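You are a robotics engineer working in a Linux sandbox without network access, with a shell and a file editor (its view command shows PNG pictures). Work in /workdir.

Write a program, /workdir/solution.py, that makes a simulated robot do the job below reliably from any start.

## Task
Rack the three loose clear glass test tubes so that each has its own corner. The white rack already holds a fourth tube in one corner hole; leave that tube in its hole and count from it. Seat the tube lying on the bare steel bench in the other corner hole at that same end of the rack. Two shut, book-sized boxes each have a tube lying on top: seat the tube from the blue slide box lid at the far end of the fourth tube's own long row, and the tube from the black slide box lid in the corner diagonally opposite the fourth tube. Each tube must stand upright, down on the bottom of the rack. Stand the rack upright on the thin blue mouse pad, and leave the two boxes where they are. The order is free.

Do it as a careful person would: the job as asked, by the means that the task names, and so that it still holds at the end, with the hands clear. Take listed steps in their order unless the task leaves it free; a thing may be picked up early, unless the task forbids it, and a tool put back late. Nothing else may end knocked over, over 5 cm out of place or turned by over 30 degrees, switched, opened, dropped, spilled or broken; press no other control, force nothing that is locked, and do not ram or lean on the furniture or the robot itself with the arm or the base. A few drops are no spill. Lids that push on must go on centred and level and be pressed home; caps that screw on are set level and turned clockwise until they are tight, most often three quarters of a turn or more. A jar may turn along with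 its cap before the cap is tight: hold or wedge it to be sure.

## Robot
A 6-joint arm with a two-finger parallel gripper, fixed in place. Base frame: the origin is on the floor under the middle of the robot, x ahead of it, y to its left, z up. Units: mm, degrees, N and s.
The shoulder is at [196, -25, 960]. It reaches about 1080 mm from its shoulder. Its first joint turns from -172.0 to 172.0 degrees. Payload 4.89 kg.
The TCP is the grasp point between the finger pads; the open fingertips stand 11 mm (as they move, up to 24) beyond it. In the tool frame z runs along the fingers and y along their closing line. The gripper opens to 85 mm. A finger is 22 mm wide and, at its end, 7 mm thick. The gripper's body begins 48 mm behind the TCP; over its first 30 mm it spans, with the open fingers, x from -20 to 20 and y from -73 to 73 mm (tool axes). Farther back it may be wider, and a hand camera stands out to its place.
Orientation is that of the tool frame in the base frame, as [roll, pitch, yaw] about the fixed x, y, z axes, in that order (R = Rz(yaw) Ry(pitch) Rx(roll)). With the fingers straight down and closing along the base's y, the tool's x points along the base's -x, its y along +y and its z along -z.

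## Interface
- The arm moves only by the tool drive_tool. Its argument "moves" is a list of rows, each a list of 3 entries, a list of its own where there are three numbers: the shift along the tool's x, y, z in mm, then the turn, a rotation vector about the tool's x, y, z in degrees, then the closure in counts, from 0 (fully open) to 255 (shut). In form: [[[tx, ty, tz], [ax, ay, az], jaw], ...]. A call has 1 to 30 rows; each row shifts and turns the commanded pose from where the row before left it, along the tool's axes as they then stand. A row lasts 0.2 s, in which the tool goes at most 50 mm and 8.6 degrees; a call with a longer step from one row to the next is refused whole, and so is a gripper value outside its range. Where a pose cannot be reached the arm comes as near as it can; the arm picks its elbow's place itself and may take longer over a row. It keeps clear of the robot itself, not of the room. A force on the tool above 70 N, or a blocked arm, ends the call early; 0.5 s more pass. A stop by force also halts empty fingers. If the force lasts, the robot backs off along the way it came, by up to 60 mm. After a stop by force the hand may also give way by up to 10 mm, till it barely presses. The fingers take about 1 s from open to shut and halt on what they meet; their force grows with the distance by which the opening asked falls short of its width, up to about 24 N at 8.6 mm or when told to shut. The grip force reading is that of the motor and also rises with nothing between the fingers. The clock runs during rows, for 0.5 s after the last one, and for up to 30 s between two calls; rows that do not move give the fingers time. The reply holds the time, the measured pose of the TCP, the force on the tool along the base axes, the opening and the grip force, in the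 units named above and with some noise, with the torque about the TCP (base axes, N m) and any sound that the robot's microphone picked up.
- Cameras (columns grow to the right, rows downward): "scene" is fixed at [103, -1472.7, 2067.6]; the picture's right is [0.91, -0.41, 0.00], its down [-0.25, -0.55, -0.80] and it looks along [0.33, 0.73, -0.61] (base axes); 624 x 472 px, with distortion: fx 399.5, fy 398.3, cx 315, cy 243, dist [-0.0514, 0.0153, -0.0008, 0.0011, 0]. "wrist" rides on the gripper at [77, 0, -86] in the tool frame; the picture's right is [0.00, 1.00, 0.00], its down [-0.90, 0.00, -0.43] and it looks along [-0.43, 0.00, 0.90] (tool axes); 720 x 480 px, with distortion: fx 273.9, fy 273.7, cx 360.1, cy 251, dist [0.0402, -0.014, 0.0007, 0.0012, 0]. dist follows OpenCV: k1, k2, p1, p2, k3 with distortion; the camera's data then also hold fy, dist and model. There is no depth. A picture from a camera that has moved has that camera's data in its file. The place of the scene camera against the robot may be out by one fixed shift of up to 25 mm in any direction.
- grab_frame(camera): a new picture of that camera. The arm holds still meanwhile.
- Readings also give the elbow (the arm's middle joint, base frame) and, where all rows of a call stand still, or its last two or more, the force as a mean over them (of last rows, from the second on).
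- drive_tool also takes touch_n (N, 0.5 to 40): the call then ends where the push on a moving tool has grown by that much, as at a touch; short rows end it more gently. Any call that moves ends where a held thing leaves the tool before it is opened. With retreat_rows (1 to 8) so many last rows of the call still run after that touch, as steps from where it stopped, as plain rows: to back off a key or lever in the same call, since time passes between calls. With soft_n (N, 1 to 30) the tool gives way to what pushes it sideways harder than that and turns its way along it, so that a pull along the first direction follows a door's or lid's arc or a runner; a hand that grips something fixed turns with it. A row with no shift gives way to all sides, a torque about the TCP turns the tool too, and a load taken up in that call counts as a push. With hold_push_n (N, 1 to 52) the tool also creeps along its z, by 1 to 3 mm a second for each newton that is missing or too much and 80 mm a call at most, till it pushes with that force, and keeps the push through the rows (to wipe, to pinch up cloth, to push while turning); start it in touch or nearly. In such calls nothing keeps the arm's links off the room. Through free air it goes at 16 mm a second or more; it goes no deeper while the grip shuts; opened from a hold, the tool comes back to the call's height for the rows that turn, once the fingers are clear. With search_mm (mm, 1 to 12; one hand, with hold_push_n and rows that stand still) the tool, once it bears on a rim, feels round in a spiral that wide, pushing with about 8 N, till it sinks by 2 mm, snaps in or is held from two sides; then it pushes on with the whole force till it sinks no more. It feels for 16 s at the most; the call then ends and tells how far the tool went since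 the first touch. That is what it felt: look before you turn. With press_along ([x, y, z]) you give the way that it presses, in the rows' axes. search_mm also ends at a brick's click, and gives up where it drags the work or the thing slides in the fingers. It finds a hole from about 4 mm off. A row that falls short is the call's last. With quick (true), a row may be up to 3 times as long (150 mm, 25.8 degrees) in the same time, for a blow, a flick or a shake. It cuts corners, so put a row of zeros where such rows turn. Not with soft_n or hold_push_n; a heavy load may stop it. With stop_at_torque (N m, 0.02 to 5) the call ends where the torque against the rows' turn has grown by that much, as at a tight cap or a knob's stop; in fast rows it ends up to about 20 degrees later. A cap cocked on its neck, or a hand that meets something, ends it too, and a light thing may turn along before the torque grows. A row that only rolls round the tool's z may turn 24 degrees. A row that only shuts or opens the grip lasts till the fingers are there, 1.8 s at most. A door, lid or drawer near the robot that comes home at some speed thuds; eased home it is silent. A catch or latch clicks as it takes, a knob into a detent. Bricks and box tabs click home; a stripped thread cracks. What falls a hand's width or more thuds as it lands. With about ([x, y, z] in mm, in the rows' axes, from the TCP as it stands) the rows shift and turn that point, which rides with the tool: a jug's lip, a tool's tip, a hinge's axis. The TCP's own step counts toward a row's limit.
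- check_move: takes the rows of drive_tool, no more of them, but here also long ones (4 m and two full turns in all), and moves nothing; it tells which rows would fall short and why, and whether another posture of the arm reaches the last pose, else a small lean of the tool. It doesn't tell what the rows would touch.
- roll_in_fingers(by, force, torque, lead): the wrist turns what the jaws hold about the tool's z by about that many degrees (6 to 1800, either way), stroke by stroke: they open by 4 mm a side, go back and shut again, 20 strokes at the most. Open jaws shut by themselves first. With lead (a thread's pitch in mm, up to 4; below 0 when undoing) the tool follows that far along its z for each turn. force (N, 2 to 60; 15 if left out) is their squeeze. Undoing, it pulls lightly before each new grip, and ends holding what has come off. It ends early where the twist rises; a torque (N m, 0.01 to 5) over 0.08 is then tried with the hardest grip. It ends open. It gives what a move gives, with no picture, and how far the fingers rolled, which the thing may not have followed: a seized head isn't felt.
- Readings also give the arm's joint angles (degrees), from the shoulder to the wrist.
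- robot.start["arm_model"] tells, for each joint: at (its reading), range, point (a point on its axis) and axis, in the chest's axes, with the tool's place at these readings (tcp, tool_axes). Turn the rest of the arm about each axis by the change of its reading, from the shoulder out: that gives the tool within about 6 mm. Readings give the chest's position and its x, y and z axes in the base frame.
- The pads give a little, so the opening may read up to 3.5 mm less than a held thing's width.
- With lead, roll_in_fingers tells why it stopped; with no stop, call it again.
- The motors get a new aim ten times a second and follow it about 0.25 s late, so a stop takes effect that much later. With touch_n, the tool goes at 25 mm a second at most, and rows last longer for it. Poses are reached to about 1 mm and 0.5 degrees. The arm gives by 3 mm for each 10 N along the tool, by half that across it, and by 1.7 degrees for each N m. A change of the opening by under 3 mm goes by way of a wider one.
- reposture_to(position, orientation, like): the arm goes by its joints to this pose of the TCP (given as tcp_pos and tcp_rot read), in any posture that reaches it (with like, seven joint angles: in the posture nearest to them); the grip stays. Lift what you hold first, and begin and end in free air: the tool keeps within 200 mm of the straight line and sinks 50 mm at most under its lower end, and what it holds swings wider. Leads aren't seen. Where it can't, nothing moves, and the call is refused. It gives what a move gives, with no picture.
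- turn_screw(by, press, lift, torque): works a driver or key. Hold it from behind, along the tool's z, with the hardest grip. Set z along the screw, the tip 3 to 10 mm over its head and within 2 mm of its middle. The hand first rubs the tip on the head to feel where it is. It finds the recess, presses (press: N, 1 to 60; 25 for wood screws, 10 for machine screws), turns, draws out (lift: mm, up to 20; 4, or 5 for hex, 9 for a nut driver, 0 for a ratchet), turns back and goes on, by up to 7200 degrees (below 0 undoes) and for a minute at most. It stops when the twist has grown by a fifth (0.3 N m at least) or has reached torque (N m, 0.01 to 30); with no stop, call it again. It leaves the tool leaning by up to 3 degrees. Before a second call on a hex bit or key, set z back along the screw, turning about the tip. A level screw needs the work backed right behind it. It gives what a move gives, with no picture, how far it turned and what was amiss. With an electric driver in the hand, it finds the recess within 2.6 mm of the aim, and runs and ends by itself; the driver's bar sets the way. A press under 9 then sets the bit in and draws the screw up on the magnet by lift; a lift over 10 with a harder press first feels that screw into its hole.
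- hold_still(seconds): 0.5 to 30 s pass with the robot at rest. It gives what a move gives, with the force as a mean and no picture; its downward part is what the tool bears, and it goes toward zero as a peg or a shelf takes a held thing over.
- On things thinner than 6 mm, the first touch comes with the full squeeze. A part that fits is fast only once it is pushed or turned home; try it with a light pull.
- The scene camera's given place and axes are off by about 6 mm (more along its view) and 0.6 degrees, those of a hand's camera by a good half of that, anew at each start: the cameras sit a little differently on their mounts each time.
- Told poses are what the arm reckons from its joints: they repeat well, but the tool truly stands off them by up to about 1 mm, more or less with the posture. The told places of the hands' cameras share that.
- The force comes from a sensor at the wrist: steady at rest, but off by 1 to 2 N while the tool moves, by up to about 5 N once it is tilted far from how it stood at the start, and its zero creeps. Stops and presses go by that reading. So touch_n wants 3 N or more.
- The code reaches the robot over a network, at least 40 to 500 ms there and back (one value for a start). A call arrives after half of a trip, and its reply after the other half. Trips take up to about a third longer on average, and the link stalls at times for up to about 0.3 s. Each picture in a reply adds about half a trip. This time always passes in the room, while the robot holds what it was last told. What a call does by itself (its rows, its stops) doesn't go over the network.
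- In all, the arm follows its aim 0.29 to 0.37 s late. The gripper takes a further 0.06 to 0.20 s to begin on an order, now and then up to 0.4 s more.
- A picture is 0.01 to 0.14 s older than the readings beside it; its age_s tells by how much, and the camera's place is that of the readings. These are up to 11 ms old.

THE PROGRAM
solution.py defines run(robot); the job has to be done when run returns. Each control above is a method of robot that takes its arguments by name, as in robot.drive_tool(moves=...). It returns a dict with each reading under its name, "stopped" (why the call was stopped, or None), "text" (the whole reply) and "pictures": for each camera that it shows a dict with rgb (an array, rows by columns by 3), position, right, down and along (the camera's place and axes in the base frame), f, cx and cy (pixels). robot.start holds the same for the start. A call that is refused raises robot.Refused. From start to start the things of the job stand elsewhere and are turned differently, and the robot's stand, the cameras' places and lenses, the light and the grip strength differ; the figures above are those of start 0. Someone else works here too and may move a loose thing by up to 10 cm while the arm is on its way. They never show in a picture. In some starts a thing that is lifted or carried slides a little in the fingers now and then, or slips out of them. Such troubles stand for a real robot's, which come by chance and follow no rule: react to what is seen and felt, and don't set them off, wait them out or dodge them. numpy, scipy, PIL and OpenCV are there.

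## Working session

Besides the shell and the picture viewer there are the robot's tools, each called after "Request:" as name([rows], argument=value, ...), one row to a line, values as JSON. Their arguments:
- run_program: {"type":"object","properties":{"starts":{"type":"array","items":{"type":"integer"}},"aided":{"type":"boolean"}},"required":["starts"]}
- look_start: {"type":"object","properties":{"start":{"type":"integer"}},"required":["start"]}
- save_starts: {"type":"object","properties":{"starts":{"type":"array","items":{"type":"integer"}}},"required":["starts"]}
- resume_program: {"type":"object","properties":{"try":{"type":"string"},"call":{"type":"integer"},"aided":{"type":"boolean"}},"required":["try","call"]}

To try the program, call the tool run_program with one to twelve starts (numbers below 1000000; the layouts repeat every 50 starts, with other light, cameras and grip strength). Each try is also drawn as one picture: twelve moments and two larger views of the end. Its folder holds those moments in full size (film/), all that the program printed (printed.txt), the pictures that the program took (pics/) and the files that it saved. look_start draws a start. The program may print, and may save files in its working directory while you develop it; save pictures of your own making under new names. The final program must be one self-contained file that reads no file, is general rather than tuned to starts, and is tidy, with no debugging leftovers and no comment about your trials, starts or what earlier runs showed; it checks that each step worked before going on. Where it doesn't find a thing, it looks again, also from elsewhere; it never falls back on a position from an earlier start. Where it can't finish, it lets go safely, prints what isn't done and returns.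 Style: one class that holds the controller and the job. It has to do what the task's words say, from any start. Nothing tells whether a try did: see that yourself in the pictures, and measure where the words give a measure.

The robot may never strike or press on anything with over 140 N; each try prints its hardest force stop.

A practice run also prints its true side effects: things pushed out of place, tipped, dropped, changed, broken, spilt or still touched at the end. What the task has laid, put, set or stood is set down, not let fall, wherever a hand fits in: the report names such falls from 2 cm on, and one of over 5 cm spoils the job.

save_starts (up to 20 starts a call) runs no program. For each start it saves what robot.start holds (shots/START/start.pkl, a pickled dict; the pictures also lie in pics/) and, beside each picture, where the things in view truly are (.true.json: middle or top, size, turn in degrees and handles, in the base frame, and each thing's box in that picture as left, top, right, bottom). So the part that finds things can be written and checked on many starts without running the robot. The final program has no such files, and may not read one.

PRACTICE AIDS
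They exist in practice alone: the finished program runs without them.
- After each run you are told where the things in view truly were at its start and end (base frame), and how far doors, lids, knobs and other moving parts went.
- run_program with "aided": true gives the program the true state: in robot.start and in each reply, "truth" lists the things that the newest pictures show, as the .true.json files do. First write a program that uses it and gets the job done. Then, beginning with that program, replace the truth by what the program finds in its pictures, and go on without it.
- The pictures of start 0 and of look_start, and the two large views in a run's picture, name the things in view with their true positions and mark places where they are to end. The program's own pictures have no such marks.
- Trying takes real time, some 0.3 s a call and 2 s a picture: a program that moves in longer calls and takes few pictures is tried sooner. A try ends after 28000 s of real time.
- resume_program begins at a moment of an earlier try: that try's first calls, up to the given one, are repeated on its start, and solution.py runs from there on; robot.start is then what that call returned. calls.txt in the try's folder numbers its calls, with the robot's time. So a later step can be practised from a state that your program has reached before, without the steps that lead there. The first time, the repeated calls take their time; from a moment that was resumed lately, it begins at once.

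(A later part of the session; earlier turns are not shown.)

```bash
cd /workdir && cat src/00_head.py src/10_arm.py src/20_cam.py
```

```text
"""Stand the rack on the mouse pad, then seat the three loose test tubes in its free corners.

All lengths are mm and all angles degrees, in the robot's base frame unless a name says otherwise.
"""
from itertools import product
from types import SimpleNamespace as Record

import cv2
import numpy as np
from scipy.optimize import least_squares, minimize
from scipy.spatial.transform import Rotation

UP = np.array([0.0, 0.0, 1.0])
CAMERA = np.array([77.0, 0.0, -86.0])       # wrist camera, tool frame
OPEN = 85.0                                 # widest opening of the gripper
FINGER_HALF = 11.0                          # half a finger's width

BENCH_HEIGHT = 850.0
PAD = (256.0, 214.0, 3.0)
BOX = (212.0, 167.0, 34.0)
RACK = (192.0, 68.0, 75.0)
RACK_FLOOR = 3.5                            # what a seated tube stands on, over the rack's foot
HOLES = np.array([(30.3 * i, 16.1 * j) for i in np.arange(-2.5, 3) for j in (-1, 1)])
HOLE_RADIUS = 9.25
TUBE_HALF = 75.0
TUBE_RADIUS = 8.0
SLABS = ("pad", "blue", "black")            # the mouse pad and the two slide boxes
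CORNERS = [(-1, -1), (-1, 1), (1, -1), (1, 1)]

STANDING = 0.4                              # how clearly a tube has to show in a hole to count
TUBE_OPENING = 34.0                         # the fingers' opening round a tube
FREE_STRIP = 260.0                          # behind this depth the bench holds other glassware,
TALL_STRIP = 420.0                          # and behind this one tall equipment


def heading(angle):
    """Level unit vector at this azimuth."""
    return np.array([np.cos(np.radians(angle)), np.sin(np.radians(angle)), 0.0])


def azimuth(vector):
    return np.degrees(np.arctan2(vector[1], vector[0]))


def wrap(angle):
    return (angle + 180.0) % 360.0 - 180.0


def level(point, z):
    """The point moved to height z."""
    return np.array([point[0], point[1], z], float)


def yawed(angle):
    """Axes of a level frame that is turned by this angle."""
    return np.column_stack([heading(angle), heading(angle + 90), UP])


def hand(angle, tilt):
    """Tool axes with the camera side at this azimuth and the fingers tilted from plumb towards it."""
    cos, sin = np.cos(np.radians(tilt)), np.sin(np.radians(tilt))
    x, z = cos * heading(angle) + sin * UP, sin * heading(angle) - cos * UP
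    return np.column_stack([x, np.cross(z, x), z])


def fingertip(opening):
    """How far the fingertips stand beyond the TCP at this opening."""
    return np.sqrt(57.15 ** 2 - (opening / 2 - 5.3) ** 2) - 32.7


def blur(image, sigma):
    return cv2.GaussianBlur(image, (0, 0), sigma)


def sample(image, where):
    """Values of an image at an array of (column, row) places; 0 outside it."""
    flat = where.reshape(-1, where.shape[-2], 2).astype(np.float32)
    values = cv2.remap(image, flat, None, cv2.INTER_LINEAR)
    return values.reshape(where.shape[:-1] + image.shape[2:])


class TubeRacker:
    """The controller and the job."""

    def __init__(self, robot):
        self.robot = robot
        self.state = robot.start
        self.jaw = 0
        self.mount = np.zeros(6)        # shift and turn of the wrist camera on its mount
        self.bench = BENCH_HEIGHT
        self.edge = None                # the bench's front edge
        self.things = {}                # "pad", "blue", "black" and "rack", as last seen
        self.tubes = {}                 # the loose tubes "bench", "blue" and "black", as last seen
        self.fourth = None              # the corner that the fourth tube stands in
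        self.filled = []                # all corners with a tube in them
        self.vacated = None             # where the rack stood before it was moved
        self.rack_moves_left = 8
        self.held = None                # what the fingers hold, in the tool frame
        self.view = None                # the newest wrist view

        model = robot.start["arm_model"]
        chest_axes = np.array(robot.start["chest axes"]).T
        self.moving = [i for i, (low, high) in enumerate(model["range"]) if high > low]
        self.limits = np.array(model["range"])[self.moving]
        self.pivots = np.array(model["point"])[self.moving] @ chest_axes.T + robot.start["chest position"]
        self.axles = np.array(model["axis"])[self.moving] @ chest_axes.T
        self.axles /= np.linalg.norm(self.axles, axis=1, keepdims=True)
        self.start_joints, self.start_pose = self.joints(), self.pose()
        self.base = level(self.pivots[0], 0.0)

    # ------------------------------------------------------------------ the arm

    def pose(self):
        """Place and axes of the tool."""
        return (np.array(self.state["tcp_pos"], float),
                Rotation.from_euler("xyz", self.state["tcp_rot"], degrees=True).as_matrix())

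    def joints(self):
        return np.array(self.state["joint angles"], float)[self.moving]

    def opening(self):
        return self.state["gripper_width"]

    def forward(self, joints):
        """The tool's place and axes, and each joint's pivot and axle, at these joint angles."""
        turn, shift, pivots, axles = np.eye(3), np.zeros(3), [], []
        for pivot, axle, angle in zip(self.pivots, self.axles, np.radians(joints - self.start_joints)):
            pivots.append(turn @ pivot + shift)
            axles.append(turn @ axle)
            own = cv2.Rodrigues(axle * angle)[0]
            shift, turn = shift + turn @ (pivot - own @ pivot), turn @ own
        return turn @ self.start_pose[0] + shift, turn @ self.start_pose[1], np.array(pivots), np.array(axles)

    def inverse(self, place, axes, spare_roll=0.0):
        """Elbow-up joint angles for a pose, or None; the last joint may overrun by spare_roll."""
        joints = np.array([self.bearing(place) - 12, 20, 80, 100, 90, 0.0])
        for _ in range(50):
            at, now, pivots, axles = self.forward(joints)
            error = np.r_[(place - at) / 300, np.cross(now[:, 2], axes[:, 2])]
            if np.abs(error).max() < 2e-4:
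                break
            swing = axles - np.outer(axles @ now[:, 2], now[:, 2])
            rate = np.hstack([np.cross(axles, at - pivots) / 300, swing])[:5].T
            step = np.linalg.solve(rate.T @ rate + 1e-3 * np.eye(5), rate.T @ error)
            joints[:5] += np.degrees(step * min(1.0, 0.4 / np.abs(step).max()))
        else:
            return None
        joints[5] = np.degrees(np.arctan2(np.cross(now[:, 0], axes[:, 0]) @ axles[5], now[:, 0] @ axes[:, 0]))
        room = np.minimum(joints - self.limits[:, 0], self.limits[:, 1] - joints)
        if now[:, 2] @ axes[:, 2] < 0 or not 15 < joints[4] < 165 or (room < [3, 3, 14, 3, 3, 1 - spare_roll]).any():
            return None
        return joints

    def bearing(self, place):
        """Azimuth of a place as seen from the arm's first joint."""
        return azimuth(place - self.base)

    def drive(self, poses, pace=(40.0, 7.5), **options):
        """Take the tool through poses, at most pace (mm, degrees) a row. False if it was stopped."""
        place, axes = self.pose()
        rows = []
        for next_place, next_axes in poses:
            turn = Rotation.from_matrix(axes.T @ next_axes).as_rotvec()
            count = int(max(np.linalg.norm(next_place - place) / pace[0],
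                            np.degrees(np.linalg.norm(turn)) / pace[1]) - 1e-6) + 1
            for _ in range(count):
                rows.append([(axes.T @ (next_place - place) / count).tolist(),
                             np.degrees(turn / count).tolist(), self.jaw])
                axes = axes @ Rotation.from_rotvec(turn / count).as_matrix()
            place = next_place
        rows += [[[0, 0, 0], [0, 0, 0], self.jaw]] * 2
        for first in range(0, len(rows), 30):
            self.state = self.robot.drive_tool(moves=rows[first:first + 30], **options)
            if self.state["stopped"]:
                return False
        return True

    def settle(self, place, axes):
        """Take out what is left of the way to a pose."""
        for _ in range(2):
            at, now = self.pose()
            if np.linalg.norm(place - at) > 0.3 or Rotation.from_matrix(now.T @ axes).magnitude() > 0.003:
                self.drive([(place, axes)], (10.0, 3.0))

    def shift(self, by, step=20.0, **options):
        """Move straight, step mm a row. False if the move was stopped."""
        place, axes = self.pose()
        return self.drive([(place + by, axes)], (step, 7.5), **options)

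    def feel(self, by, step=1.0, force=4.0):
        """Move straight until something is touched. True if it was."""
        return not self.shift(by, step, touch_n=force)

    def grip(self, opening):
        """Set the fingers to an opening (0 squeezes) and return the one they come to."""
        self.jaw = int(np.clip(round((OPEN - opening) * 255 / OPEN), 0, 255))
        self.state = self.robot.drive_tool(moves=[[[0, 0, 0], [0, 0, 0], self.jaw]])
        return self.opening()

    def holding(self):
        return self.held is not None and abs(self.opening() - self.held.width) < 5

    # ------------------------------------------------------------------ keeping clear

    def obstacles(self, crowd=True):
        """Blocks that the arm keeps clear of, by name; with crowd also the bench's crowded back."""
        blocks = {name: thing for name, thing in self.things.items() if name != "pad"}
        for name, tube in self.tubes.items():
            blocks[name + " tube"] = Record(at=tube.at - TUBE_RADIUS * UP, yaw=tube.yaw, size=(152, 17, 17))
        if "rack" in self.things:
            for corner in self.filled or CORNERS:
                blocks[corner] = Record(at=self.hole(self.things["rack"], corner),
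                                        yaw=self.things["rack"].yaw, size=(34, 34, 80))
        if self.edge is not None:
            front, inward, yaw = self.edge.at, self.edge.inward, self.edge.yaw
            blocks["bench"] = Record(at=front + 500 * inward - 40 * UP, yaw=yaw, size=(4000, 1000, 40))
            blocks["tall"] = Record(at=front + (TALL_STRIP + 500) * inward, yaw=yaw, size=(4000, 1000, 480))
            if crowd:
                blocks["crowd"] = Record(at=front + (FREE_STRIP + 500) * inward, yaw=yaw, size=(4000, 1000, 135))
        return blocks

    def body(self, joints, opening):
        """Spheres (x, y, z, radius) that stand for the forearm, the wrist, the hand and its load."""
        half, tip = opening / 2, fingertip(opening)
        parts = [(0, 0, -92, 38), (0, 0, -130, 42), (0, 0, -180, 44), (0, 0, -242, 52),
                 (45, 0, -105, 22), (77, -12, -92, 22), (77, 12, -92, 22), (-40, -10, -98, 18), (-40, 10, -98, 18)]
        for side in (-1, 1):
            for x in (-1, 1):
                parts += [(7 * x, side * (half + 3.5), tip - 4, 4), (7 * x, side * (half + 4), tip - 14, 4.5),
                          (5 * x, side * (half + 7), tip - 28, 8), (6 * x, side * (half + 12), tip - 48, 13),
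                          (4 * x, side * (46 + opening / 8), -62, 16)]
        parts = np.array(parts + (self.held.spheres if self.held else []), float)
        place, axes, pivots, _ = self.forward(joints)
        links = [pivots[4]] + [pivots[3] + share * (pivots[2] - pivots[3]) for share in (0, 0.2, 0.4)]
        return np.r_[np.c_[parts[:, :3] @ axes.T + place, parts[:, 3]], np.c_[links, [55.0] * 4]]

    @staticmethod
    def gap(spheres, blocks):
        """Least distance between any of the spheres and any of the blocks."""
        least = np.inf
        for block in blocks:
            half = np.array(block.size) / 2
            out = np.abs((spheres[:, :3] - block.at - half[2] * UP) @ yawed(block.yaw)) - half
            distance = np.linalg.norm(np.maximum(out, 0), axis=1) + np.minimum(out.max(1), 0)
            least = min(least, (distance - spheres[:, 3]).min())
        return least

    def room_at(self, place, axes, opening=None, ignore=()):
        """Clearance of the arm at a pose; minus infinity where it cannot reach."""
        joints = self.inverse(place, axes)
        if joints is None:
            return -np.inf
        blocks = [block for name, block in self.obstacles(False).items() if name not in ignore]
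        return self.gap(self.body(joints, self.opening() if opening is None else opening), blocks)

    def route(self, place, axes):
        """Joint angles along the clearest of a few ways to a pose, or None."""
        first, last = self.joints(), self.inverse(place, axes)
        if last is None:
            return None

        def above(joints, height, radius):
            at, now = self.forward(joints)[:2]
            out = min(np.linalg.norm((at - self.base)[:2]), radius)
            raised = self.inverse(self.base + out * heading(self.bearing(at))
                                  + max(at[2], self.bench + height) * UP, now, spare_roll=10)
            if raised is not None:
                raised[5] = np.clip(joints[5] + wrap(raised[5] - joints[5]), *(self.limits[5] + [2, -2]))
            return raised

        ways = [[]]
        for height, radius in ((215, 900), (215, 760), (215, 680), (270, 680), (330, 640)):
            up, over = above(first, height, radius), above(last, height, radius)
            ways += [way for way in ([up], [over], [up, over]) if all(via is not None for via in way)]
        blocks = list(self.obstacles().values())
        best = (-np.inf, None)
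        for way in ways:
            path = [first]
            for goal in way + [last]:
                travel = np.linalg.norm(self.forward(goal)[0] - self.forward(path[-1])[0])
                count = int(max(np.abs(goal - path[-1]).max() / 6, travel / 30)) + 1
                path += list(np.linspace(path[-1], goal, count + 1)[1:])
            spheres = np.array([self.body(joints, self.opening()) for joints in path])
            spare = np.inf
            for block in blocks:
                wanted = min(15, self.gap(spheres[0], [block]) - 2, self.gap(spheres[-1], [block]) - 2)
                spare = min(spare, self.gap(spheres.reshape(-1, 4), [block]) - wanted)
            if spare > best[0]:
                best = (spare, path[1:])
            if spare >= 0:
                break
        return best[1] if best[0] > -8 else None

    def travel(self, place, axes):
        """Go to a pose through free air. False if there is no way or the arm was stopped."""
        path = self.route(place, axes)
        if path is None:
            return False
        return self.drive([self.forward(joints)[:2] for joints in path[:-1]] + [(place, axes)], (45.0, 8.4))

    # ------------------------------------------------------------------ camera

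    def make_view(self, picture):
        """A wrist picture with its geometry and a mask of the pixels that the hand leaves free."""
        rgb, opening = picture["rgb"].astype(np.float32), self.opening()
        view = Record(
            pose=self.pose(), rgb=rgb, grey=rgb @ np.float32([0.25, 0.55, 0.2]),
            told_eye=np.array(picture["position"], float),
            told_axes=np.array([picture["right"], picture["down"], picture["along"]], float),
            focal=np.array([picture["f"], picture.get("fy", picture["f"])]),
            centre=np.array([picture["cx"], picture["cy"]]),
            dist=np.array(picture.get("dist", np.zeros(5)), float))
        to_camera = np.array([[0, 1, 0], [-0.904, 0, -0.428], [-0.428, 0, 0.904]])
        half, tip = opening / 2, fingertip(opening)
        parts = [[(x, y, z) for x in (-20, 31) for y in (-40, 40) for z in (-75, -60)]]
        for side in (-1, 1):
            parts.append([(x, side * y, z) for x in (-13, 13) for y in (half - 1.5, half + 13)
                          for z in (tip + 3, tip - 42)])
            parts.append([(x, side * y, z) for x in (-21, 21) for y, z in
                          ((half + 1, tip - 36), (half + 28, tip - 42), (76, -58), (76, -75), (6, -70))])
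        hidden = np.zeros(rgb.shape[:2], np.uint8)
        for part in parts:
            seen = (np.array(part) - CAMERA) @ to_camera.T
            pixels = seen[:, :2] / seen[:, 2:] * view.focal + view.centre
            cv2.fillConvexPoly(hidden, cv2.convexHull(np.int32(pixels)), 1)
        hidden[[0, -1]] = hidden[:, [0, -1]] = 1
        view.free = 1 - cv2.dilate(hidden, np.ones((11, 11), np.uint8)).astype(np.float32)
        return view

    def camera(self, view, mount=None):
        """Place and axes of the camera, corrected for how it sits on its mount."""
        mount = self.mount if mount is None else mount
        turn = cv2.Rodrigues(np.radians(mount[3:6]))[0]
        return view.told_eye + mount[:3] @ view.told_axes, turn @ view.told_axes

    def project(self, view, points):
        eye, axes = self.camera(view)
        seen = (points - eye) @ axes.T
        depth = np.maximum(seen[..., 2], 1e-3)
        x, y = np.clip(seen[..., 0] / depth, -9, 9), np.clip(seen[..., 1] / depth, -9, 9)
        r2 = np.minimum(x * x + y * y, 3.0)
        k1, k2, p1, p2, k3 = view.dist
        gain = 1 + r2 * (k1 + r2 * (k2 + r2 * k3))
        bent = np.stack([x * gain + 2 * p1 * x * y + p2 * (r2 + 2 * x * x),
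                         y * gain + 2 * p2 * x * y + p1 * (r2 + 2 * y * y)], -1)
        return bent * view.focal + view.centre

    def meet_plane(self, view, pixels, z, mount=None):
        """Where the rays through these pixels meet the level plane at height z."""
        eye, axes = self.camera(view, mount)
        ideal = cv2.undistortPoints(((pixels - view.centre) / view.focal).reshape(-1, 1, 2),
                                    np.eye(3), view.dist)[:, 0]
        rays = np.c_[ideal, np.ones(len(ideal))] @ axes
        return eye + rays * ((z - eye[2]) / rays[:, 2:])

    @staticmethod
    def grid(centre, yaw, half_x, half_y, step):
        """Points of a level map; its columns run along yaw and its rows to the left of that."""
        x = np.arange(-round(half_x / step), round(half_x / step) + 1) * step
        y = np.arange(-round(half_y / step), round(half_y / step) + 1) * step
        return centre + x[None, :, None] * heading(yaw) + y[:, None, None] * heading(yaw + 90)

    def flatten(self, view, points, layer=None):
        """The grey picture, or another layer of it, laid onto a map, and where on the map it is valid."""
        pixels = self.project(view, points).astype(np.float32)
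        image = cv2.remap(view.grey if layer is None else layer, pixels, None, cv2.INTER_CUBIC,
                          borderMode=cv2.BORDER_REPLICATE)
        return image, cv2.remap(view.free, pixels, None, cv2.INTER_NEAREST)

    def fit_mount(self, views, pad):
        """Fit the camera's mount and the pad's height to its print, seen from several sides.

        Returns the six mount corrections, the height, and the rms misfit (None without a fit).
        """
        step, patch, reach = 0.6, 18, 24
        points = self.grid(level(pad.at, self.bench + PAD[2]), pad.yaw, 160, 140, step)
        maps = [self.flatten(view, points) for view in views]
        maps = [(blur(image, 1.2), valid) for image, valid in maps]
        first, valid = maps[0]
        inside = cv2.erode(valid, np.ones((2 * patch + 1,) * 2)) * self.covers(pad, points, -12)
        corners = cv2.goodFeaturesToTrack(first, 80, 0.02, 16, mask=np.uint8(inside), blockSize=9)
        if corners is None:
            return None
        pixels = np.full((len(views), len(corners), 2), np.nan)
        for n, (col, row) in enumerate(np.int32(corners[:, 0])):
            template = first[row - patch:row + patch + 1, col - patch:col + patch + 1]
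            size = patch + reach
            for k, (image, valid) in enumerate(maps):
                window = image[max(row - size, 0):row + size + 1, max(col - size, 0):col + size + 1]
                if window.shape != (2 * size + 1,) * 2:
                    continue
                match = cv2.matchTemplate(window, template, cv2.TM_CCOEFF_NORMED)
                r, c = np.unravel_index(match.argmax(), match.shape)
                place = np.array([col + c - reach, row + r - reach])
                free = valid[place[1] - patch:place[1] + patch, place[0] - patch:place[0] + patch]
                if match[r, c] < 0.85 or min(r, c) == 0 or max(r, c) == 2 * reach or not free.all():
                    continue
                fine = [(a - b) / (2 * (a + b) - 4 * match[r, c] - 1e-6) for a, b in
                        (match[r, [c - 1, c + 1]], match[[r - 1, r + 1], c])]
                point = points[0, 0] + yawed(pad.yaw)[:, :2] @ (place + fine) * step
                pixels[k, n] = self.project(views[k], point)
        found = ~np.isnan(pixels[..., 0])
        shared = found.sum(0) >= 3
        pixels, found = pixels[:, shared], found[:, shared]
        if shared.sum() < 8 or (found.sum(1) >= 4).sum() < 4:
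            return None
        pixels[~found] = views[0].centre

        def misfit(guess):
            hits = np.array([self.meet_plane(view, where, guess[6], guess)[:, :2]
                             for view, where in zip(views, pixels)])
            middle = (hits * found[..., None]).sum(0) / found.sum(0)[:, None]
            prior = (guess - np.r_[np.zeros(6), BENCH_HEIGHT + PAD[2]]) * [0.2, 0.2, 0.2, 2, 2, 2, 1]
            return np.r_[(hits - middle)[found].ravel(), prior]

        fit = least_squares(misfit, np.r_[self.mount, self.bench + PAD[2]], loss="soft_l1", f_scale=0.6)
        return fit.x[:6], fit.x[6], 1.5 * np.median(np.abs(fit.fun[:-7]))

    @staticmethod
    def covers(thing, points, margin=0.0):
        """Which points lie over the thing's footprint, grown by the margin."""
        local = np.abs((points - thing.at) @ yawed(thing.yaw))
        return (local[..., 0] < thing.size[0] / 2 + margin) & (local[..., 1] < thing.size[1] / 2 + margin)

    def in_line(self, view, points, z):
        """The points at height z that a view shows in line with these map points."""
        eye = self.camera(view)[0]
        return eye + (points - eye) * (z - eye[2]) / (points[0, 0, 2] - eye[2])

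    def overlaps(self, view, points, thing):
        """Which map points a view shows before or behind a thing."""
        heights = np.linspace(thing.at[2], self.top(thing), 1 + int(thing.size[2] / 10))
        return np.any([self.covers(thing, self.in_line(view, points, z), 4) for z in heights], 0)

    def top(self, thing):
        """Height of a thing's top; None stands for the bench."""
        return self.bench if thing is None else thing.at[2] + thing.size[2]
```

```bash
cd /workdir && cat src/30_slab.py src/32_tube.py src/34_held.py
```

```text
    # ------------------------------------------------------------------ seeing the opaque things

    def fuse(self, views, points, feature, layers=None):
        """Mean over the views of a feature of the flattened pictures; 0 where none sees the map."""
        total, count = 0.0, 0.0
        for view, layer in zip(views, layers or [None] * len(views)):
            image, valid = self.flatten(view, points, layer)
            total, count = total + feature(view, image) * valid, count + valid
        return np.float32(total / np.maximum(count, 1))

    @staticmethod
    def best_match(feature, points, kernel, angles, allowed):
        """Place, angle and score at which a turned kernel(x, y) matches a feature map best."""
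        step = np.linalg.norm(points[0, 1] - points[0, 0])
        offsets = np.arange(-int(185 / step), int(185 / step) + 1) * step
        x, y = np.meshgrid(offsets, offsets)
        best = (None, 0.0, -np.inf)
        for angle in angles:
            cos, sin, _ = heading(angle)
            weights = np.float32(kernel(x * cos + y * sin, y * cos - x * sin))
            score = np.where(allowed, cv2.filter2D(feature, -1, weights, borderType=cv2.BORDER_CONSTANT), -9)
            cell = np.unravel_index(score.argmax(), score.shape)
            if score[cell] > best[2]:
                best = (points[cell], float(angle), float(score[cell]))
        return best

    @staticmethod
    def likeness(view, kind):
        """Per pixel, 1 where a view has the colour of the pad or of a box, else -1."""
        red, green, blue = np.moveaxis(np.maximum(blur(view.rgb, 1.0), 1.0), -1, 0)
        white = np.percentile(view.grey[::4, ::4], 92)
        if kind == "pad":
            alike = (red < 0.2 * blue) & (blue > 0.45 * white)
        elif kind == "blue":
            alike = (red > 0.12 * blue) & (red < 0.6 * blue) & (green > 1.12 * red)
        else:
            alike = (np.abs(red - blue) < 0.3 * green) & (green > 0.13 * white) & (green < 0.5 * white)
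        return blur(np.float32(2 * alike - 1), 1.0)

    def find_slab(self, views, kind, centre, radius):
        """The pad or a box, by its colour and outline, within a radius of a place; or None."""
        size = PAD if kind == "pad" else BOX
        layers = [self.likeness(view, kind) for view in views]

        def beside_rack(view, image):
            return image * ~self.overlaps(view, points, self.things["rack"]) if "rack" in self.things else image

        def kernel(x, y):
            outside = np.maximum(np.abs(x) - size[0] / 2, np.abs(y) - size[1] / 2)
            inner, ring = (outside < 0) & (outside > -band), (outside >= 0) & (outside < 0.4 * band)
            return 0.6 * inner / inner.sum() - 0.4 * ring / ring.sum()

        angles, scores = np.arange(0, 180, 6.0), []
        for step, band in ((6.0, 45), (2.0, 45), (1.0, 15)):
            points = self.grid(level(centre, self.bench + size[2]), 0, radius + 180, radius + 180, step)
            allowed = (np.linalg.norm((points - centre)[..., :2], axis=-1) <= radius) & (
                np.linalg.norm((points - self.base)[..., :2], axis=-1) < 1020)
            centre, yaw, score = self.best_match(self.fuse(views, points, beside_rack, layers), points,
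                                                 kernel, angles, allowed)
            radius, angles, scores = 2.5 * step, yaw + np.linspace(-step, step, 9), scores + [score]
        if scores[1] < 0.48:
            return None
        return Record(at=level(centre, self.bench), yaw=yaw, size=size, score=scores[1])

    def find_edge(self, views, things):
        """The bench's front edge: the longest straight step between the robot and these things."""
        middle = level(np.mean([thing.at for thing in things], 0), self.bench)
        step, best = 3.0, (-1.0, None, None)

        def rise(_, image):
            return np.minimum(np.abs(cv2.Sobel(image, cv2.CV_32F, 0, 1, scale=0.125)), 6.0)

        ends = [thing.at for thing in things]
        along = azimuth(max((a - b for a in ends for b in ends), key=np.linalg.norm))
        if heading(along + 90) @ (middle - self.base) < 0:
            along += 180
        for yaw in along + np.arange(-16, 16.1, 0.5):
            points = self.grid(middle - 230 * heading(yaw + 90), yaw, 450, 170, step)
            nearest = min(thing.at @ heading(yaw + 90) - self.extent(thing, yaw + 90) for thing in things)
            score = self.fuse(views, points, rise).mean(1)
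            score = (score - cv2.blur(score[:, None], (1, 15))[:, 0]) * (
                points[:, 0] @ heading(yaw + 90) < nearest + 25)
            if score.max() > best[0]:
                best = (score.max(), points[score.argmax(), points.shape[1] // 2], yaw)
        return Record(at=best[1], yaw=best[2], inward=heading(best[2] + 90), score=best[0])

    @staticmethod
    def extent(thing, angle):
        """Half the width of a thing's footprint along an azimuth."""
        return np.abs(heading(angle - thing.yaw)[:2]) @ thing.size[:2] / 2

    @staticmethod
    def slopes(image, sigma, softness):
        """Gradient of an image, levelled off so that faint edges count nearly as much as strong ones."""
        smooth = blur(image, sigma)
        gradient = np.dstack([cv2.Sobel(smooth, cv2.CV_32F, 1, 0), cv2.Sobel(smooth, cv2.CV_32F, 0, 1)]) / 8
        return gradient / np.sqrt((gradient ** 2).sum(-1, keepdims=True) + softness ** 2)

    def find_rack(self, view, centre, radius, foot):
        """The rack standing at height foot, by the pattern of dark holes in its top; or None."""
        step = 1.5
        points = self.grid(level(centre, foot + RACK[2]), 0, radius + 110, radius + 110, step)
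        x, y = np.meshgrid(*[np.arange(-9, 10) * step] * 2)
        ring = np.exp(-((np.hypot(x, y) - HOLE_RADIUS) / 1.5) ** 2)
        ring = np.float32([x, y] / np.maximum(np.hypot(x, y), 1) * ring / ring.sum())

        def holes(_, image):
            slope = self.slopes(image, 0.7, 2.0)
            return cv2.filter2D(slope[..., 0], -1, ring[0]) + cv2.filter2D(slope[..., 1], -1, ring[1])

        feature = blur(np.maximum(self.fuse([view], points, holes), 0), 1.0)
        margin, best = int(84 / step), (-1.0, None, None)
        rows, cols = feature.shape
        for yaw in np.arange(0, 180, 2.0):
            shifts = np.int32(np.round(HOLES @ yawed(yaw)[:2, :2].T / step)) + margin
            score = sum(feature[r:r + rows - 2 * margin, c:c + cols - 2 * margin] for c, r in shifts) / 12
            row, col = np.unravel_index(score.argmax(), score.shape)
            if score[row, col] > best[0]:
                best = (score[row, col], points[row + margin, col + margin], yaw)
        if best[0] < 0.35:
            return None
        rack = self.fit_rack(view, Record(at=level(best[1], foot), yaw=best[2], size=RACK))
        return rack if rack.score > 0.35 else None

    def fit_rack(self, view, rack):
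        """Refine a rack's place on the rims of its holes."""
        step = 0.5
        points = self.grid(rack.at + RACK[2] * UP, rack.yaw, 105, 45, step)
        image, valid = self.flatten(view, points)
        slope = self.slopes(image, 1.5, 2.5) * valid[..., None]
        normals = np.array([heading(a)[:2] for a in range(0, 360, 10)])
        middle = (np.array(points.shape[1::-1]) - 1) / 2

        def rims(pose):
            centres = HOLES @ yawed(pose[2])[:2, :2].T + pose[:2]
            return (sample(slope, (centres[:, None] + HOLE_RADIUS * normals) / step + middle) * normals).sum(-1)

        fit = minimize(lambda pose: -rims(pose).mean(), np.zeros(3), method="Nelder-Mead",
                       options={"initial_simplex": np.r_[np.zeros((1, 3)), np.eye(3)], "xatol": 0.03})
        rack.at = rack.at + yawed(rack.yaw)[:, :2] @ fit.x[:2]
        rack.yaw, rack.score = rack.yaw + fit.x[2], -fit.fun
        return rack

    # ------------------------------------------------------------------ seeing glass

    def shows(self, view, points, support):
        """Which map points have the bare top of a support behind them in a view (None: the bench)."""
        behind = self.in_line(view, points, self.top(support))
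        if support is None:
            over_bench = (self.camera(view)[0] - self.edge.at) @ self.edge.inward > 0
            clear = (behind - self.edge.at) @ self.edge.inward > (-20 if over_bench else -4)
        else:
            clear = self.covers(support, behind, -3)
        for thing in self.things.values():
            if thing is not support and self.top(thing) > self.top(support):
                clear &= ~self.overlaps(view, points, thing)
        return clear

    def spot_tubes(self, views, support, centre, radius, count=3):
        """Likely tubes lying on a support near a place, best first: long pairs of fine parallel lines."""
        centre = level(centre, self.top(support) + TUBE_RADIUS)
        step = 1.0
        points = self.grid(centre, 0, radius + 80, radius + 80, step)
        size, middle = len(points), len(points) // 2
        rows = np.arange(size)
        maps = []
        for view in views:
            image, valid = self.flatten(view, points)
            valid = valid * self.shows(view, points, support)
            if valid.sum() > 4000:
                eye = self.camera(view)[0]
                fine = np.abs(cv2.Sobel(cv2.blur(image, (13, 1)), cv2.CV_32F, 0, 2, ksize=3))
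                maps.append((image, valid, eye, max(3.5 * np.median(fine[valid > 0]), 2.5)))
        near = np.hypot(*np.meshgrid(rows - middle, rows - middle)) * step <= radius
        peaks = []
        for yaw in np.arange(0, 180, 2.0) if maps else ():
            turn = cv2.getRotationMatrix2D((middle, middle), yaw, 1.0)
            total, seen = 0.0, 0.0
            for image, valid, eye, grain in maps:
                turned = cv2.blur(cv2.warpAffine(image, turn, (size, size), flags=cv2.INTER_CUBIC), (13, 1))
                free = cv2.erode(cv2.warpAffine(valid, turn, (size, size), flags=cv2.INTER_NEAREST),
                                 np.ones((5, 15), np.uint8))
                fine = cv2.blur(cv2.Sobel(turned, cv2.CV_32F, 0, 2, ksize=3) ** 2, (1, 3))
                line = fine / (fine + np.float32(grain ** 2))
                aside = (rows - middle) * step - (eye - centre) @ heading(yaw + 90)
                half = TUBE_RADIUS * np.hypot(1, aside / (eye[2] - centre[2]))
                inner, outer = ([np.clip(np.int32(rows + side * width / step + 0.5), 0, size - 1)
                                 for side in (-1, 1)] for width in (half * 0.95, half * 1.35 + 2))
                both = free[inner[0]] * free[inner[1]]
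                pair = (np.minimum(line[inner[0]], line[inner[1]]) - (line[outer[0]] + line[outer[1]]) / 2) * both
                total, seen = total + pair, seen + both
            length = (int(136 / step), 1)
            score = cv2.blur(total, length) / np.sqrt(np.maximum(cv2.blur(seen, length), 1) * len(maps)) * near
            for _ in range(count):
                row, col = np.unravel_index(score.argmax(), score.shape)
                place = centre + yawed(yaw)[:, :2] @ [col - middle, row - middle] * step
                peaks.append(Record(at=place, yaw=yaw, score=float(score[row, col])))
                score[max(row - 20, 0):row + 20, max(col - 120, 0):col + 120] = 0
        return self.distinct(peaks, count)

    @staticmethod
    def distinct(tubes, count):
        """The best of these sightings that are not the same tube over again."""
        kept = []
        for tube in sorted(tubes, key=lambda tube: -tube.score):
            gaps = [np.abs((tube.at - other.at) @ yawed(other.yaw)) for other in kept]
            if len(kept) < count and all(gap[0] > 110 or gap[1] > 25 for gap in gaps):
                kept.append(tube)
        return kept

    def creases(self, view):
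        """Per pixel, how clearly a fine line runs in each of twelve directions (0 to 1)."""
        if not hasattr(view, "creases"):
            smooth = blur(view.grey, 0.75)
            xx, xy, yy = (cv2.Sobel(smooth, cv2.CV_32F, *order, ksize=3) for order in ((2, 0), (1, 1), (0, 2)))
            layers = []
            for angle in np.arange(0, 180, 15.0):
                cos, sin, _ = heading(angle)
                stroke = np.zeros((9, 9), np.float32)
                for t in np.linspace(-2.5, 2.5, 21):
                    stroke += np.outer(*(np.maximum(1 - np.abs(np.arange(-4, 5) - t * d), 0) for d in (sin, cos)))
                across = np.float32(sin * sin * xx - 2 * sin * cos * xy + cos * cos * yy)
                layers.append(cv2.filter2D(across, -1, stroke / stroke.sum()) ** 2)
            power = np.dstack(layers)
            grain = max(8 * np.median(power[::3, ::3][view.free[::3, ::3] > 0]), 3.0)
            around = blur(power.mean(-1), 1.5)[..., None]
            view.creases = np.float32(power / (power + grain + 0.7 * around))
        return view.creases

    def trace(self, view, curves):
        """How clearly each point of these curves (..., n, 3) lies on a line, and if it is in view."""
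        pixels = self.project(view, curves)
        tangent = np.gradient(pixels, axis=-2)
        layer = np.int32(np.round(np.degrees(np.arctan2(tangent[..., 1], tangent[..., 0])) / 15)) % 12
        creases = self.creases(view)
        pixels = np.clip(pixels, 0, np.array(creases.shape[1::-1]) - 1.001)
        col, row = np.int32(pixels[..., 0]), np.int32(pixels[..., 1])
        u, v = pixels[..., 0] - col, pixels[..., 1] - row
        value = ((creases[row, col, layer] * (1 - u) + creases[row, col + 1, layer] * u) * (1 - v)
                 + (creases[row + 1, col, layer] * (1 - u) + creases[row + 1, col + 1, layer] * u) * v)
        return value, view.free[row, col]

    def outline(self, view, part, ends, axis, grow=0.0, stretch=(0, 1)):
        """Curves that a part of a tube shows in a view, for an array of places of that part.

        "wall" is a stretch of both flanks, measured along the axis from each place; "mouth" is the
        rim; "foot" is the round end. The axis points out of the tube at the end that is meant.
        """
        sight = ends - self.camera(view)[0]
        side = np.cross(sight, axis)
        side /= np.linalg.norm(side, axis=-1, keepdims=True)
        ends, axis, sight, side = (vectors[..., None, :] for vectors in (ends, axis, sight, side))
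        radius = TUBE_RADIUS - 0.3 + grow
        if part == "wall":
            line = ends + np.linspace(*stretch, 40)[:, None] * axis
            return np.stack([line - radius * side, line + radius * side], -3)
        if part == "mouth":
            turn = np.linspace(0, 2 * np.pi, 33)[:, None]
            return ends - 0.6 * axis + (radius + 0.6) * (np.cos(turn) * side + np.sin(turn) * np.cross(axis, side))
        turn = np.linspace(0.1, np.pi - 0.1, 20)[:, None]
        out = np.cross(side, sight)
        out /= np.linalg.norm(out, axis=-1, keepdims=True)
        return ends - TUBE_RADIUS * axis + radius * (np.cos(turn) * side + np.sin(turn) * out)

    def evidence(self, views, part, ends, axis, stretch=(0, 1)):
        """How much better each curve of a part's outline fits the views than one drawn just outside it."""
        total, seen = 0.0, 0.0
        for view in views:
            value, free = self.trace(view, self.outline(view, part, ends, axis, 0.0, stretch))
            gap = max(2.5, 4.5 * np.linalg.norm(ends[0] - view.told_eye) / view.focal[0])
            outside = self.trace(view, self.outline(view, part, ends, axis, gap, stretch))[0]
            total, seen = total + ((value - 0.7 * outside) * free).mean(-1), seen + free.mean(-1)
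        return total / np.maximum(seen, 0.5 * len(views))

    def fit_tube(self, views, guess, slack=40.0):
        """Refine a lying tube in close views; its yaw then points from its foot to its mouth.

        score tells how well the fainter flank fits, ends how well the ends do, and sure by how much
        better they do than those of the tube turned end for end.
        """
        at, yaw = guess.at, guess.yaw
        for span, fine in ((7.5, 0.5), (0.6, 0.15)):
            shifts, turns = np.meshgrid(*[np.arange(-span, span + 0.01, fine)] * 2)
            places = at + shifts.reshape(-1, 1) * heading(yaw + 90)
            axes = np.array([heading(yaw + 0.8 * turn) for turn in turns.ravel()])
            walls = self.evidence(views, "wall", places, axes, (-60, 60)).min(-1)
            at, yaw = places[walls.argmax()], azimuth(axes[walls.argmax()])
        slides = np.arange(-slack, slack + 0.01, 0.4)[:, None] * heading(yaw)
        fits = []
        for way in (yaw, yaw + 180):
            axis = heading(way)
            mouth = self.evidence(views, "mouth", at + slides + TUBE_HALF * axis, axis)
            foot = self.evidence(views, "foot", at + slides - TUBE_HALF * axis, -axis)
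            score = mouth + cv2.dilate(foot[:, None], np.ones((5, 1)))[:, 0]
            fits.append((score.max() / 2, at + slides[score.argmax()], way))
        (ends, at, yaw), other = sorted(fits, key=lambda fit: -fit[0])
        return Record(at=at, yaw=wrap(yaw), score=walls.max(), ends=ends, sure=ends - other[0])

    def standing_tubes(self, view, rack):
        """For each corner hole, how clearly a seated tube shows in it, mouth up."""
        leans = np.stack(np.meshgrid(*[np.arange(-15, 15.1, 0.6)] * 2, [0.0]), -1).reshape(-1, 3)
        leans = leans[np.linalg.norm(leans, axis=1) <= 15]
        above = RACK_FLOOR + 2 * TUBE_HALF - RACK[2]
        scores = []
        for corner in CORNERS:
            mouths = self.hole(rack, corner) + above * UP + leans
            axes = UP + leans / (2 * TUBE_HALF)
            rim = self.evidence([view], "mouth", mouths, UP)
            wall = self.evidence([view], "wall", mouths, axes, (-above + 12, -8)).mean(-1)
            scores.append((0.65 * rim + 0.35 * wall).max())
        return np.array(scores)

    @staticmethod
    def hole(rack, corner):
        """Middle of a corner hole in the rack's top; a corner is a pair of signs along its axes."""
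        return rack.at + yawed(rack.yaw) @ np.r_[HOLES[-1] * corner, RACK[2]]


    def foot_outline(self, view, centres, axis):
        """For places of a held tube's round end (tool frame), how well its outermost edge fits a view."""
        place, axes = view.pose
        ends = place + (centres - TUBE_RADIUS * axis) @ axes.T
        pixels = self.project(view, self.outline(view, "foot", ends, -axes @ axis))
        outward = pixels - self.project(view, place + centres @ axes.T)[:, None]
        outward /= np.linalg.norm(outward, axis=-1, keepdims=True)
        colours = np.array([sample(view.rgb, np.maximum(pixels + offset * outward, 0))
                            for offset in (-1.4, 1.4, 4, 7)]).reshape(4, len(centres), 5, -1, 3).mean(3)
        steps = np.linalg.norm(np.diff(colours, axis=0), axis=-1)
        steps /= steps + 22
        return (steps[0] - steps[1:].max(0)).mean(-1) * (pixels[..., 1] > 2).all(-1)
```

```bash
cd /workdir && cat src/40_look.py; cat dev/debug.py
```

```text
    # ------------------------------------------------------------------ looking

    def snap(self):
        """A view from where the hand stands."""
        self.state = self.robot.hold_still(seconds=0.5)
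        self.view = self.make_view(self.robot.grab_frame(camera="wrist")["pictures"]["wrist"])
        return self.view

    def views_from(self, poses):
        """Views from those of the poses that the arm can safely get to."""
        return [self.snap() for pose in poses if self.room_at(*pose) > 10 and self.travel(*pose)]

    def look_down(self, target, height, turn=0.0):
        """A view from straight above a point, with the hand turned about that far from how it is."""
        now = azimuth(self.pose()[1][:, 0]) + turn
        roll = self.joints()[5]
        for rise, pull in ((0, 0), (0, 30), (30, 0), (30, 60), (70, 90), (120, 130)):
            eye = target + (height + rise) * UP - pull * heading(self.bearing(target))
            choices = []
            for angle in now + np.arange(-180, 180, 30.0):
                axes = hand(angle, 15)
                joints = self.inverse(eye - axes @ CAMERA, axes)
                if joints is not None and self.room_at(eye - axes @ CAMERA, axes) > 20:
                    cost = abs(angle - now) + 0.3 * abs(joints[5] - roll) + 4 * max(45 - joints[2], 0)
                    choices.append((cost, eye - axes @ CAMERA, axes))
            for _, place, axes in sorted(choices, key=lambda choice: choice[0])[:3]:
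                if self.travel(place, axes):
                    return [self.snap()]
        return []

    def overview_pose(self, bearing, radius=680.0):
        return self.base + radius * heading(bearing) + (self.bench + 340) * UP, hand(bearing + 180, 0)

    def survey(self):
        """Find the pad, the boxes, the bench's edge and the rack from above; returns the views."""
        start = self.bearing(self.things["pad"].at if self.things else self.pose()[0])
        bearings, views, found = [], [], {}
        for offset in (0, 22, -22, 44, -44, 66, -66, 88, -88, 11, -11, 33, -33):
            seen = [self.bearing(thing.at) for thing in found.values()]
            if abs(start + offset) > 150 or seen and min(abs(start + offset - b) for b in seen) > 45:
                continue
            bearings.append(start + offset)
            views += self.views_from([self.overview_pose(bearings[-1])])
            slabs = {kind: self.find_slab(views, kind, self.base, 1020) for kind in SLABS if views}
            found = {kind: slab for kind, slab in slabs.items() if slab}
            if len(found) == 3 and all(min(abs(self.bearing(thing.at) - b) for b in bearings) < 13
                                       for thing in found.values()):
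                break
        self.things.update(found)
        missing = [kind for kind in SLABS if kind not in self.things]
        if missing:
            raise RuntimeError("not found: " + ", ".join(missing))
        if self.edge is None:
            self.edge = self.find_edge(views, list(found.values()))
        return views

    def calibrate(self, views):
        """Work out how the wrist camera sits on its mount, from views of the pad."""
        for _ in range(2):
            pad = self.things["pad"]
            out = self.bearing(pad.at)
            aim = self.edge.at + self.edge.inward * min((pad.at - self.edge.at) @ self.edge.inward - 30, 250)
            aim = aim + heading(self.edge.yaw) * ((pad.at - aim) @ heading(self.edge.yaw))
            poses = []
            for turn, tilt, distance, aside in ((180, 0, 240, 0), (180, -30, 290, 0), (-90, 10, 230, -50),
                                                (-30, 35, 280, 0), (90, 10, 310, 50)):
                axes = hand(out + turn, tilt)
                eye = aim + aside * heading(out + 90) - distance * (axes @ [-0.26, 0, 0.97])
                poses.append((eye - axes @ CAMERA, axes))
            close = self.views_from(poses)
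            for _ in range(2):
                fit = self.fit_mount(close + views, pad) if close else None
                if fit is None or fit[2] > 0.7:
                    break
                self.mount, self.bench = fit[0], fit[1] - PAD[2]
            else:
                for thing in [self.edge, *self.things.values()]:
                    thing.at = level(thing.at, self.bench)
                return close
            views = self.survey()
        raise RuntimeError("the wrist camera could not be calibrated")

    def note_slabs(self, views, place):
        """Look again for the pad and the boxes that were last seen near a place."""
        for kind in SLABS:
            if views and np.linalg.norm(self.things[kind].at - place) < 160:
                self.things[kind] = self.find_slab(views, kind, self.things[kind].at, 120) or self.things[kind]

    def note_rack(self, views, centre, radius):
        """Look for the rack in views and keep the best sighting, with its corners named as before."""
        before, pad = self.things.get("rack"), self.things["pad"]
        foot = before.at[2] if before else self.bench
        sightings = [(self.find_rack(view, centre, radius, foot), view) for view in views]
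        sightings = [(rack, view) for rack, view in sightings if rack]
        if not sightings:
            return None
        rack, view = max(sightings, key=lambda sighting: sighting[0].score)
        under = self.top(pad if self.covers(pad, rack.at) else None)
        if abs(under - foot) > 1:
            rack = self.find_rack(view, rack.at, 12, under) or rack
        if before:
            rack.yaw = before.yaw + (rack.yaw - before.yaw + 90) % 180 - 90
        self.things["rack"] = rack
        return rack

    def inspect_rack(self):
        """Find the rack and look at it closely; returns how clearly each corner holds a tube."""
        for attempt in range(4):
            if "rack" not in self.things or attempt > 1:
                middle = (self.things["blue"].at + self.things["black"].at) / 2
                if self.note_rack(self.survey(), middle, 520) is None:
                    continue
            rough = self.things["rack"]
            views = self.look_down(rough.at, 320 + 30 * attempt)
            rack = self.note_rack(views, rough.at, 130) if views else None
            if rack is None or np.linalg.norm(rack.at - rough.at) > 40:
                continue
            self.note_slabs(views, rack.at)
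            clear = self.standing_tubes(views[0], rack)
            for turn in (60, -120):
                if np.any((clear > 0.32) & (clear < 0.46)) or np.sum(clear > STANDING) < max(len(self.filled), 1):
                    for view in self.look_down(rack.at + 25 * heading(self.edge.yaw - 90), 290, turn):
                        clear = np.maximum(clear, self.standing_tubes(view, rack))
            if self.filled and (sum(clear[CORNERS.index((-x, -y))] for x, y in self.filled)
                                > sum(clear[CORNERS.index(corner)] for corner in self.filled) + 0.2):
                rack.yaw, clear = rack.yaw + 180, clear[::-1]
            return dict(zip(CORNERS, clear))
        raise RuntimeError("the rack was not found standing")

    def low_views(self):
        """Slanting views along the bench's front, in which bare steel mirrors no lamps."""
        ends = [(self.things[kind].at - self.edge.at) @ heading(self.edge.yaw) for kind in ("black", "blue")]
        places = [self.edge.at + along * heading(self.edge.yaw) - 45 * self.edge.inward + 175 * UP
                  for along in np.linspace(*ends, 6)[1:-1]]
        return self.views_from([(place, hand(self.edge.yaw - 90, -25)) for place in places])

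    def spot_on_bench(self, views):
        """Likely tubes on the bare bench, from one box to past the other."""
        ends = sorted((self.things[kind].at - self.edge.at) @ heading(self.edge.yaw) for kind in ("black", "blue"))
        sightings = []
        for along in np.linspace(ends[0] + 60, ends[1] - 60, 4):
            centre = self.edge.at + along * heading(self.edge.yaw) + 115 * self.edge.inward
            sightings += self.spot_tubes(views, None, centre, 175)
        return self.distinct(sightings, 5)

    def examine(self, guess):
        """Look at a likely tube from above both its ends; the tube if it is one, else None."""
        views = []
        for height, turn in ((175, 0), (165, 90)):
            ends = [guess.at + side * 68 * heading(guess.yaw) for side in (-1, 1)]
            for end in sorted(ends, key=lambda end: np.linalg.norm(end - self.pose()[0])):
                views += self.look_down(end, height, turn)
                turn = 0
            if not views:
                return None
            guess = self.fit_tube(views, guess, 65)
            if guess.score < 0.2:
                return None
            if guess.score > 0.35 and guess.ends > 0.3 and guess.sure > 0.09:
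                return guess
        return guess if guess.score > 0.28 and guess.ends > 0.28 and guess.sure > 0.04 else None

    def find_tube(self, name):
        """A close sighting of a loose tube, sought ever farther from where it was last; or None."""
        last = self.tubes[name]
        others = [tube for other, tube in self.tubes.items() if other != name]

        def nearby(height=270, turn=0):
            views = self.look_down(last.at, height, turn)
            if not views:
                return []
            self.note_slabs(views, last.at)
            return [tube for support in [None] + [self.things[kind] for kind in SLABS]
                    for tube in self.spot_tubes(views, support, last.at, 150)]

        def anywhere():
            views = self.survey()
            self.note_rack(views, self.things["rack"].at, 150)
            views += self.low_views()
            return self.spot_on_bench(views) + [
                tube for kind in SLABS
                for tube in self.spot_tubes(views, self.things[kind], self.things[kind].at, 120)]

        for search in (lambda: [last], nearby, anywhere, lambda: nearby(220, 90), anywhere):
            likely = [tube for tube in search() if tube.score > 0.18 and all(
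                len(self.distinct([tube, other], 2)) == 2 for other in others)]
            for guess in self.distinct(likely, 3):
                self.tubes[name] = guess
                tube = self.examine(guess)
                if tube:
                    self.tubes[name] = tube
                    return tube
        self.tubes[name] = last
        return None



import pickle as _pk, traceback as _tb
_LOG=[];_LINES=[];_DEPTH=[0]
np.set_printoptions(precision=1,suppress=True,linewidth=200)
def _f(x):
    if isinstance(x,Record):
        if hasattr(x,'rgb'): return f'view{x.n}'
        return '{'+' '.join(f'{k}={_f(v)}' for k,v in vars(x).items() if k not in('size','support','spheres'))+'}'
    if isinstance(x,(float,np.floating)): return f'{x:.2f}'
    if isinstance(x,np.ndarray):
        if x.shape==(3,3): return f'R(az{azimuth(np.cross(x[:,1],-UP)):.0f} t{np.degrees(np.arctan2(x[2,0],-x[2,2])):.0f})'
        return np.array2string(x,precision=2 if np.abs(x).max()<20 else 1)
    if isinstance(x,(list,tuple)): return '('+','.join(_f(i) for i in x)+')'
    if isinstance(x,dict): return '{'+','.join(f'{k}:{_f(v)}' for k,v in x.items())+'}'
    return str(x)
def _say(s): _LINES.append('  '*_DEPTH[0]+s)
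def _wrap(n,deep):
    f=getattr(TubeRacker,n)
    def g(self,*a,**k):
        if deep: _say(f'> {n}{_f(a)} t={self.state["time_s"]}');_DEPTH[0]+=1
        try: r=f(self,*a,**k)
        finally: _DEPTH[0]-=deep
        if deep: _say(f'< {n} {_f(r)}')
        elif n in('feel','grip'): _say(f'{n}{_f(a)} {_f(r)} p={self.state["tcp_pos"]} F={self.state["force"]} w={self.opening()}')
        elif n=='travel':
            if not r: _say(f'TRAVEL FAILED {_f(a)}')
        elif n=='drive':
            if not r: _say(f'STOP {self.state["stopped"].replace("the force on the tool changed by as much as was asked","touch").split(";")[0]} call{_CALLS[0]} w={self.opening()} '+' | '.join(l for l in self.state['text'].split('\n') if 'sound' in l or 'heard' in l))
        elif n=='gauge_tube': _say(f'gauge {r} {_f(getattr(self,"gauged",None))} {_f(self.held)}')
        else: _say(f'{n}{_f(a)} -> {_f(r)}')
        return r
    setattr(TubeRacker,n,g)
for _n in 'survey calibrate inspect_rack examine find_tube move_rack pick lay_down bring_nearer seat rack_tube take_stock withdraw'.split():
    if hasattr(TubeRacker,_n): _wrap(_n,1)
for _n in 'feel grip travel drive note_rack fit_tube fit_mount spot_on_bench carry_level standing_tubes racking_grasp gauge_tube sight_rack'.split():
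    if hasattr(TubeRacker,_n): _wrap(_n,0)
_CALLS=[0]
class _Spy:
    def __init__(s,r): s.r=r;s.start=r.start;s.last=None;s.Refused=r.Refused
    def __getattr__(s,n):
        def g(**k):
            _CALLS[0]+=1;o=getattr(s.r,n)(**k)
            if n=='grab_frame': s.last=o
            for key in o:
                if 'sound' in key or 'heard' in key: _say(f'SOUND {o[key]} call{_CALLS[0]}')
            return o
        return g
_snap=TubeRacker.snap
def _snap2(self):
    v=_snap(self);v.n=len(_LOG);o=self.robot.last
    pic=dict(o['pictures']['wrist']);pic['rgb']=cv2.imencode('.png',pic['rgb'])[1]
    _LOG.append(dict(pic=pic,w=self.opening(),pose=self.pose(),truth=o.get('truth'),held=self.held,call=_CALLS[0],mount=self.mount,bench=self.bench,
        things=_pk.loads(_pk.dumps(self.things)),tubes=_pk.loads(_pk.dumps(self.tubes)),edge=self.edge,filled=list(self.filled)))
    if self.held is not None and o.get('truth') and hasattr(self.held,'axis'):
        p,R=self.pose();c=p+R@self.held.middle
        t=min((t for t in o['truth'] if t['name']=='test tube'),key=lambda t:np.linalg.norm(t['centre']-c))
        _say(f'view{v.n} call{_CALLS[0]} held err(tool) {_f(R.T@(t["centre"]-c))} tilt {t["tilt"]} yaw {t["yaw"]} want {np.degrees(np.arcsin((R@self.held.axis)[2])):.1f}')
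    return v
TubeRacker.snap=_snap2
def run(robot):
    try: TubeRacker(_Spy(robot)).run()
    except Exception: print(_tb.format_exc()[-900:])
    finally:
        open('trace.txt','w').write('\n'.join(_LINES)+'\n');_pk.dump(_LOG,open('log.pkl','wb'))
```

```bash
cd /workdir && ls runs/016_start13 runs/016_start13/film | head -50; sed -n 243,252p runs/016_start13/calls.txt | cut -c1-400; cat runs/016_start13/printed.txt; ls runs/016_start13/pics | sed -n 44,52p
```

```text
runs/016_start13:
calls.txt
film
film.png
log.pkl
pics
printed.txt
solution.py
trace.txt

runs/016_start13/film:
00_0s.png
01_49s.png
02_90s.png
03_142s.png
04_220s.png
05_308s.png
06_427s.png
07_599s.png
08_822s.png
09_961s.png
10_1126s.png
11_1289s.png
243 628.6 s grab_frame
244 630.6 s drive_tool
245 632.5 s drive_tool
246 639.7 s drive_tool
247 642.3 s drive_tool
248 645.1 s drive_tool
249 650.0 s drive_tool
250 652.6 s drive_tool
251 656.4 s drive_tool
252 659.1 s drive_tool
solution.py:1391: RuntimeWarning: invalid value encountered in arcsin
  _say(f'view{v.n} call{_CALLS[0]} held err(tool) {_f(R.T@(t["centre"]-c))} tilt {t["tilt"]} yaw {t["yaw"]} want {np.degrees(np.arcsin((R@self.held.axis)[2])):.1f}')
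Stopped: the rack could not be turned to the front
Not done: the rack is not on the pad; the black tube is not in its corner
105_wrist.png
110_wrist.json
110_wrist.png
125_wrist.json
125_wrist.png
130_wrist.json
130_wrist.png
133_wrist.json
133_wrist.png
```

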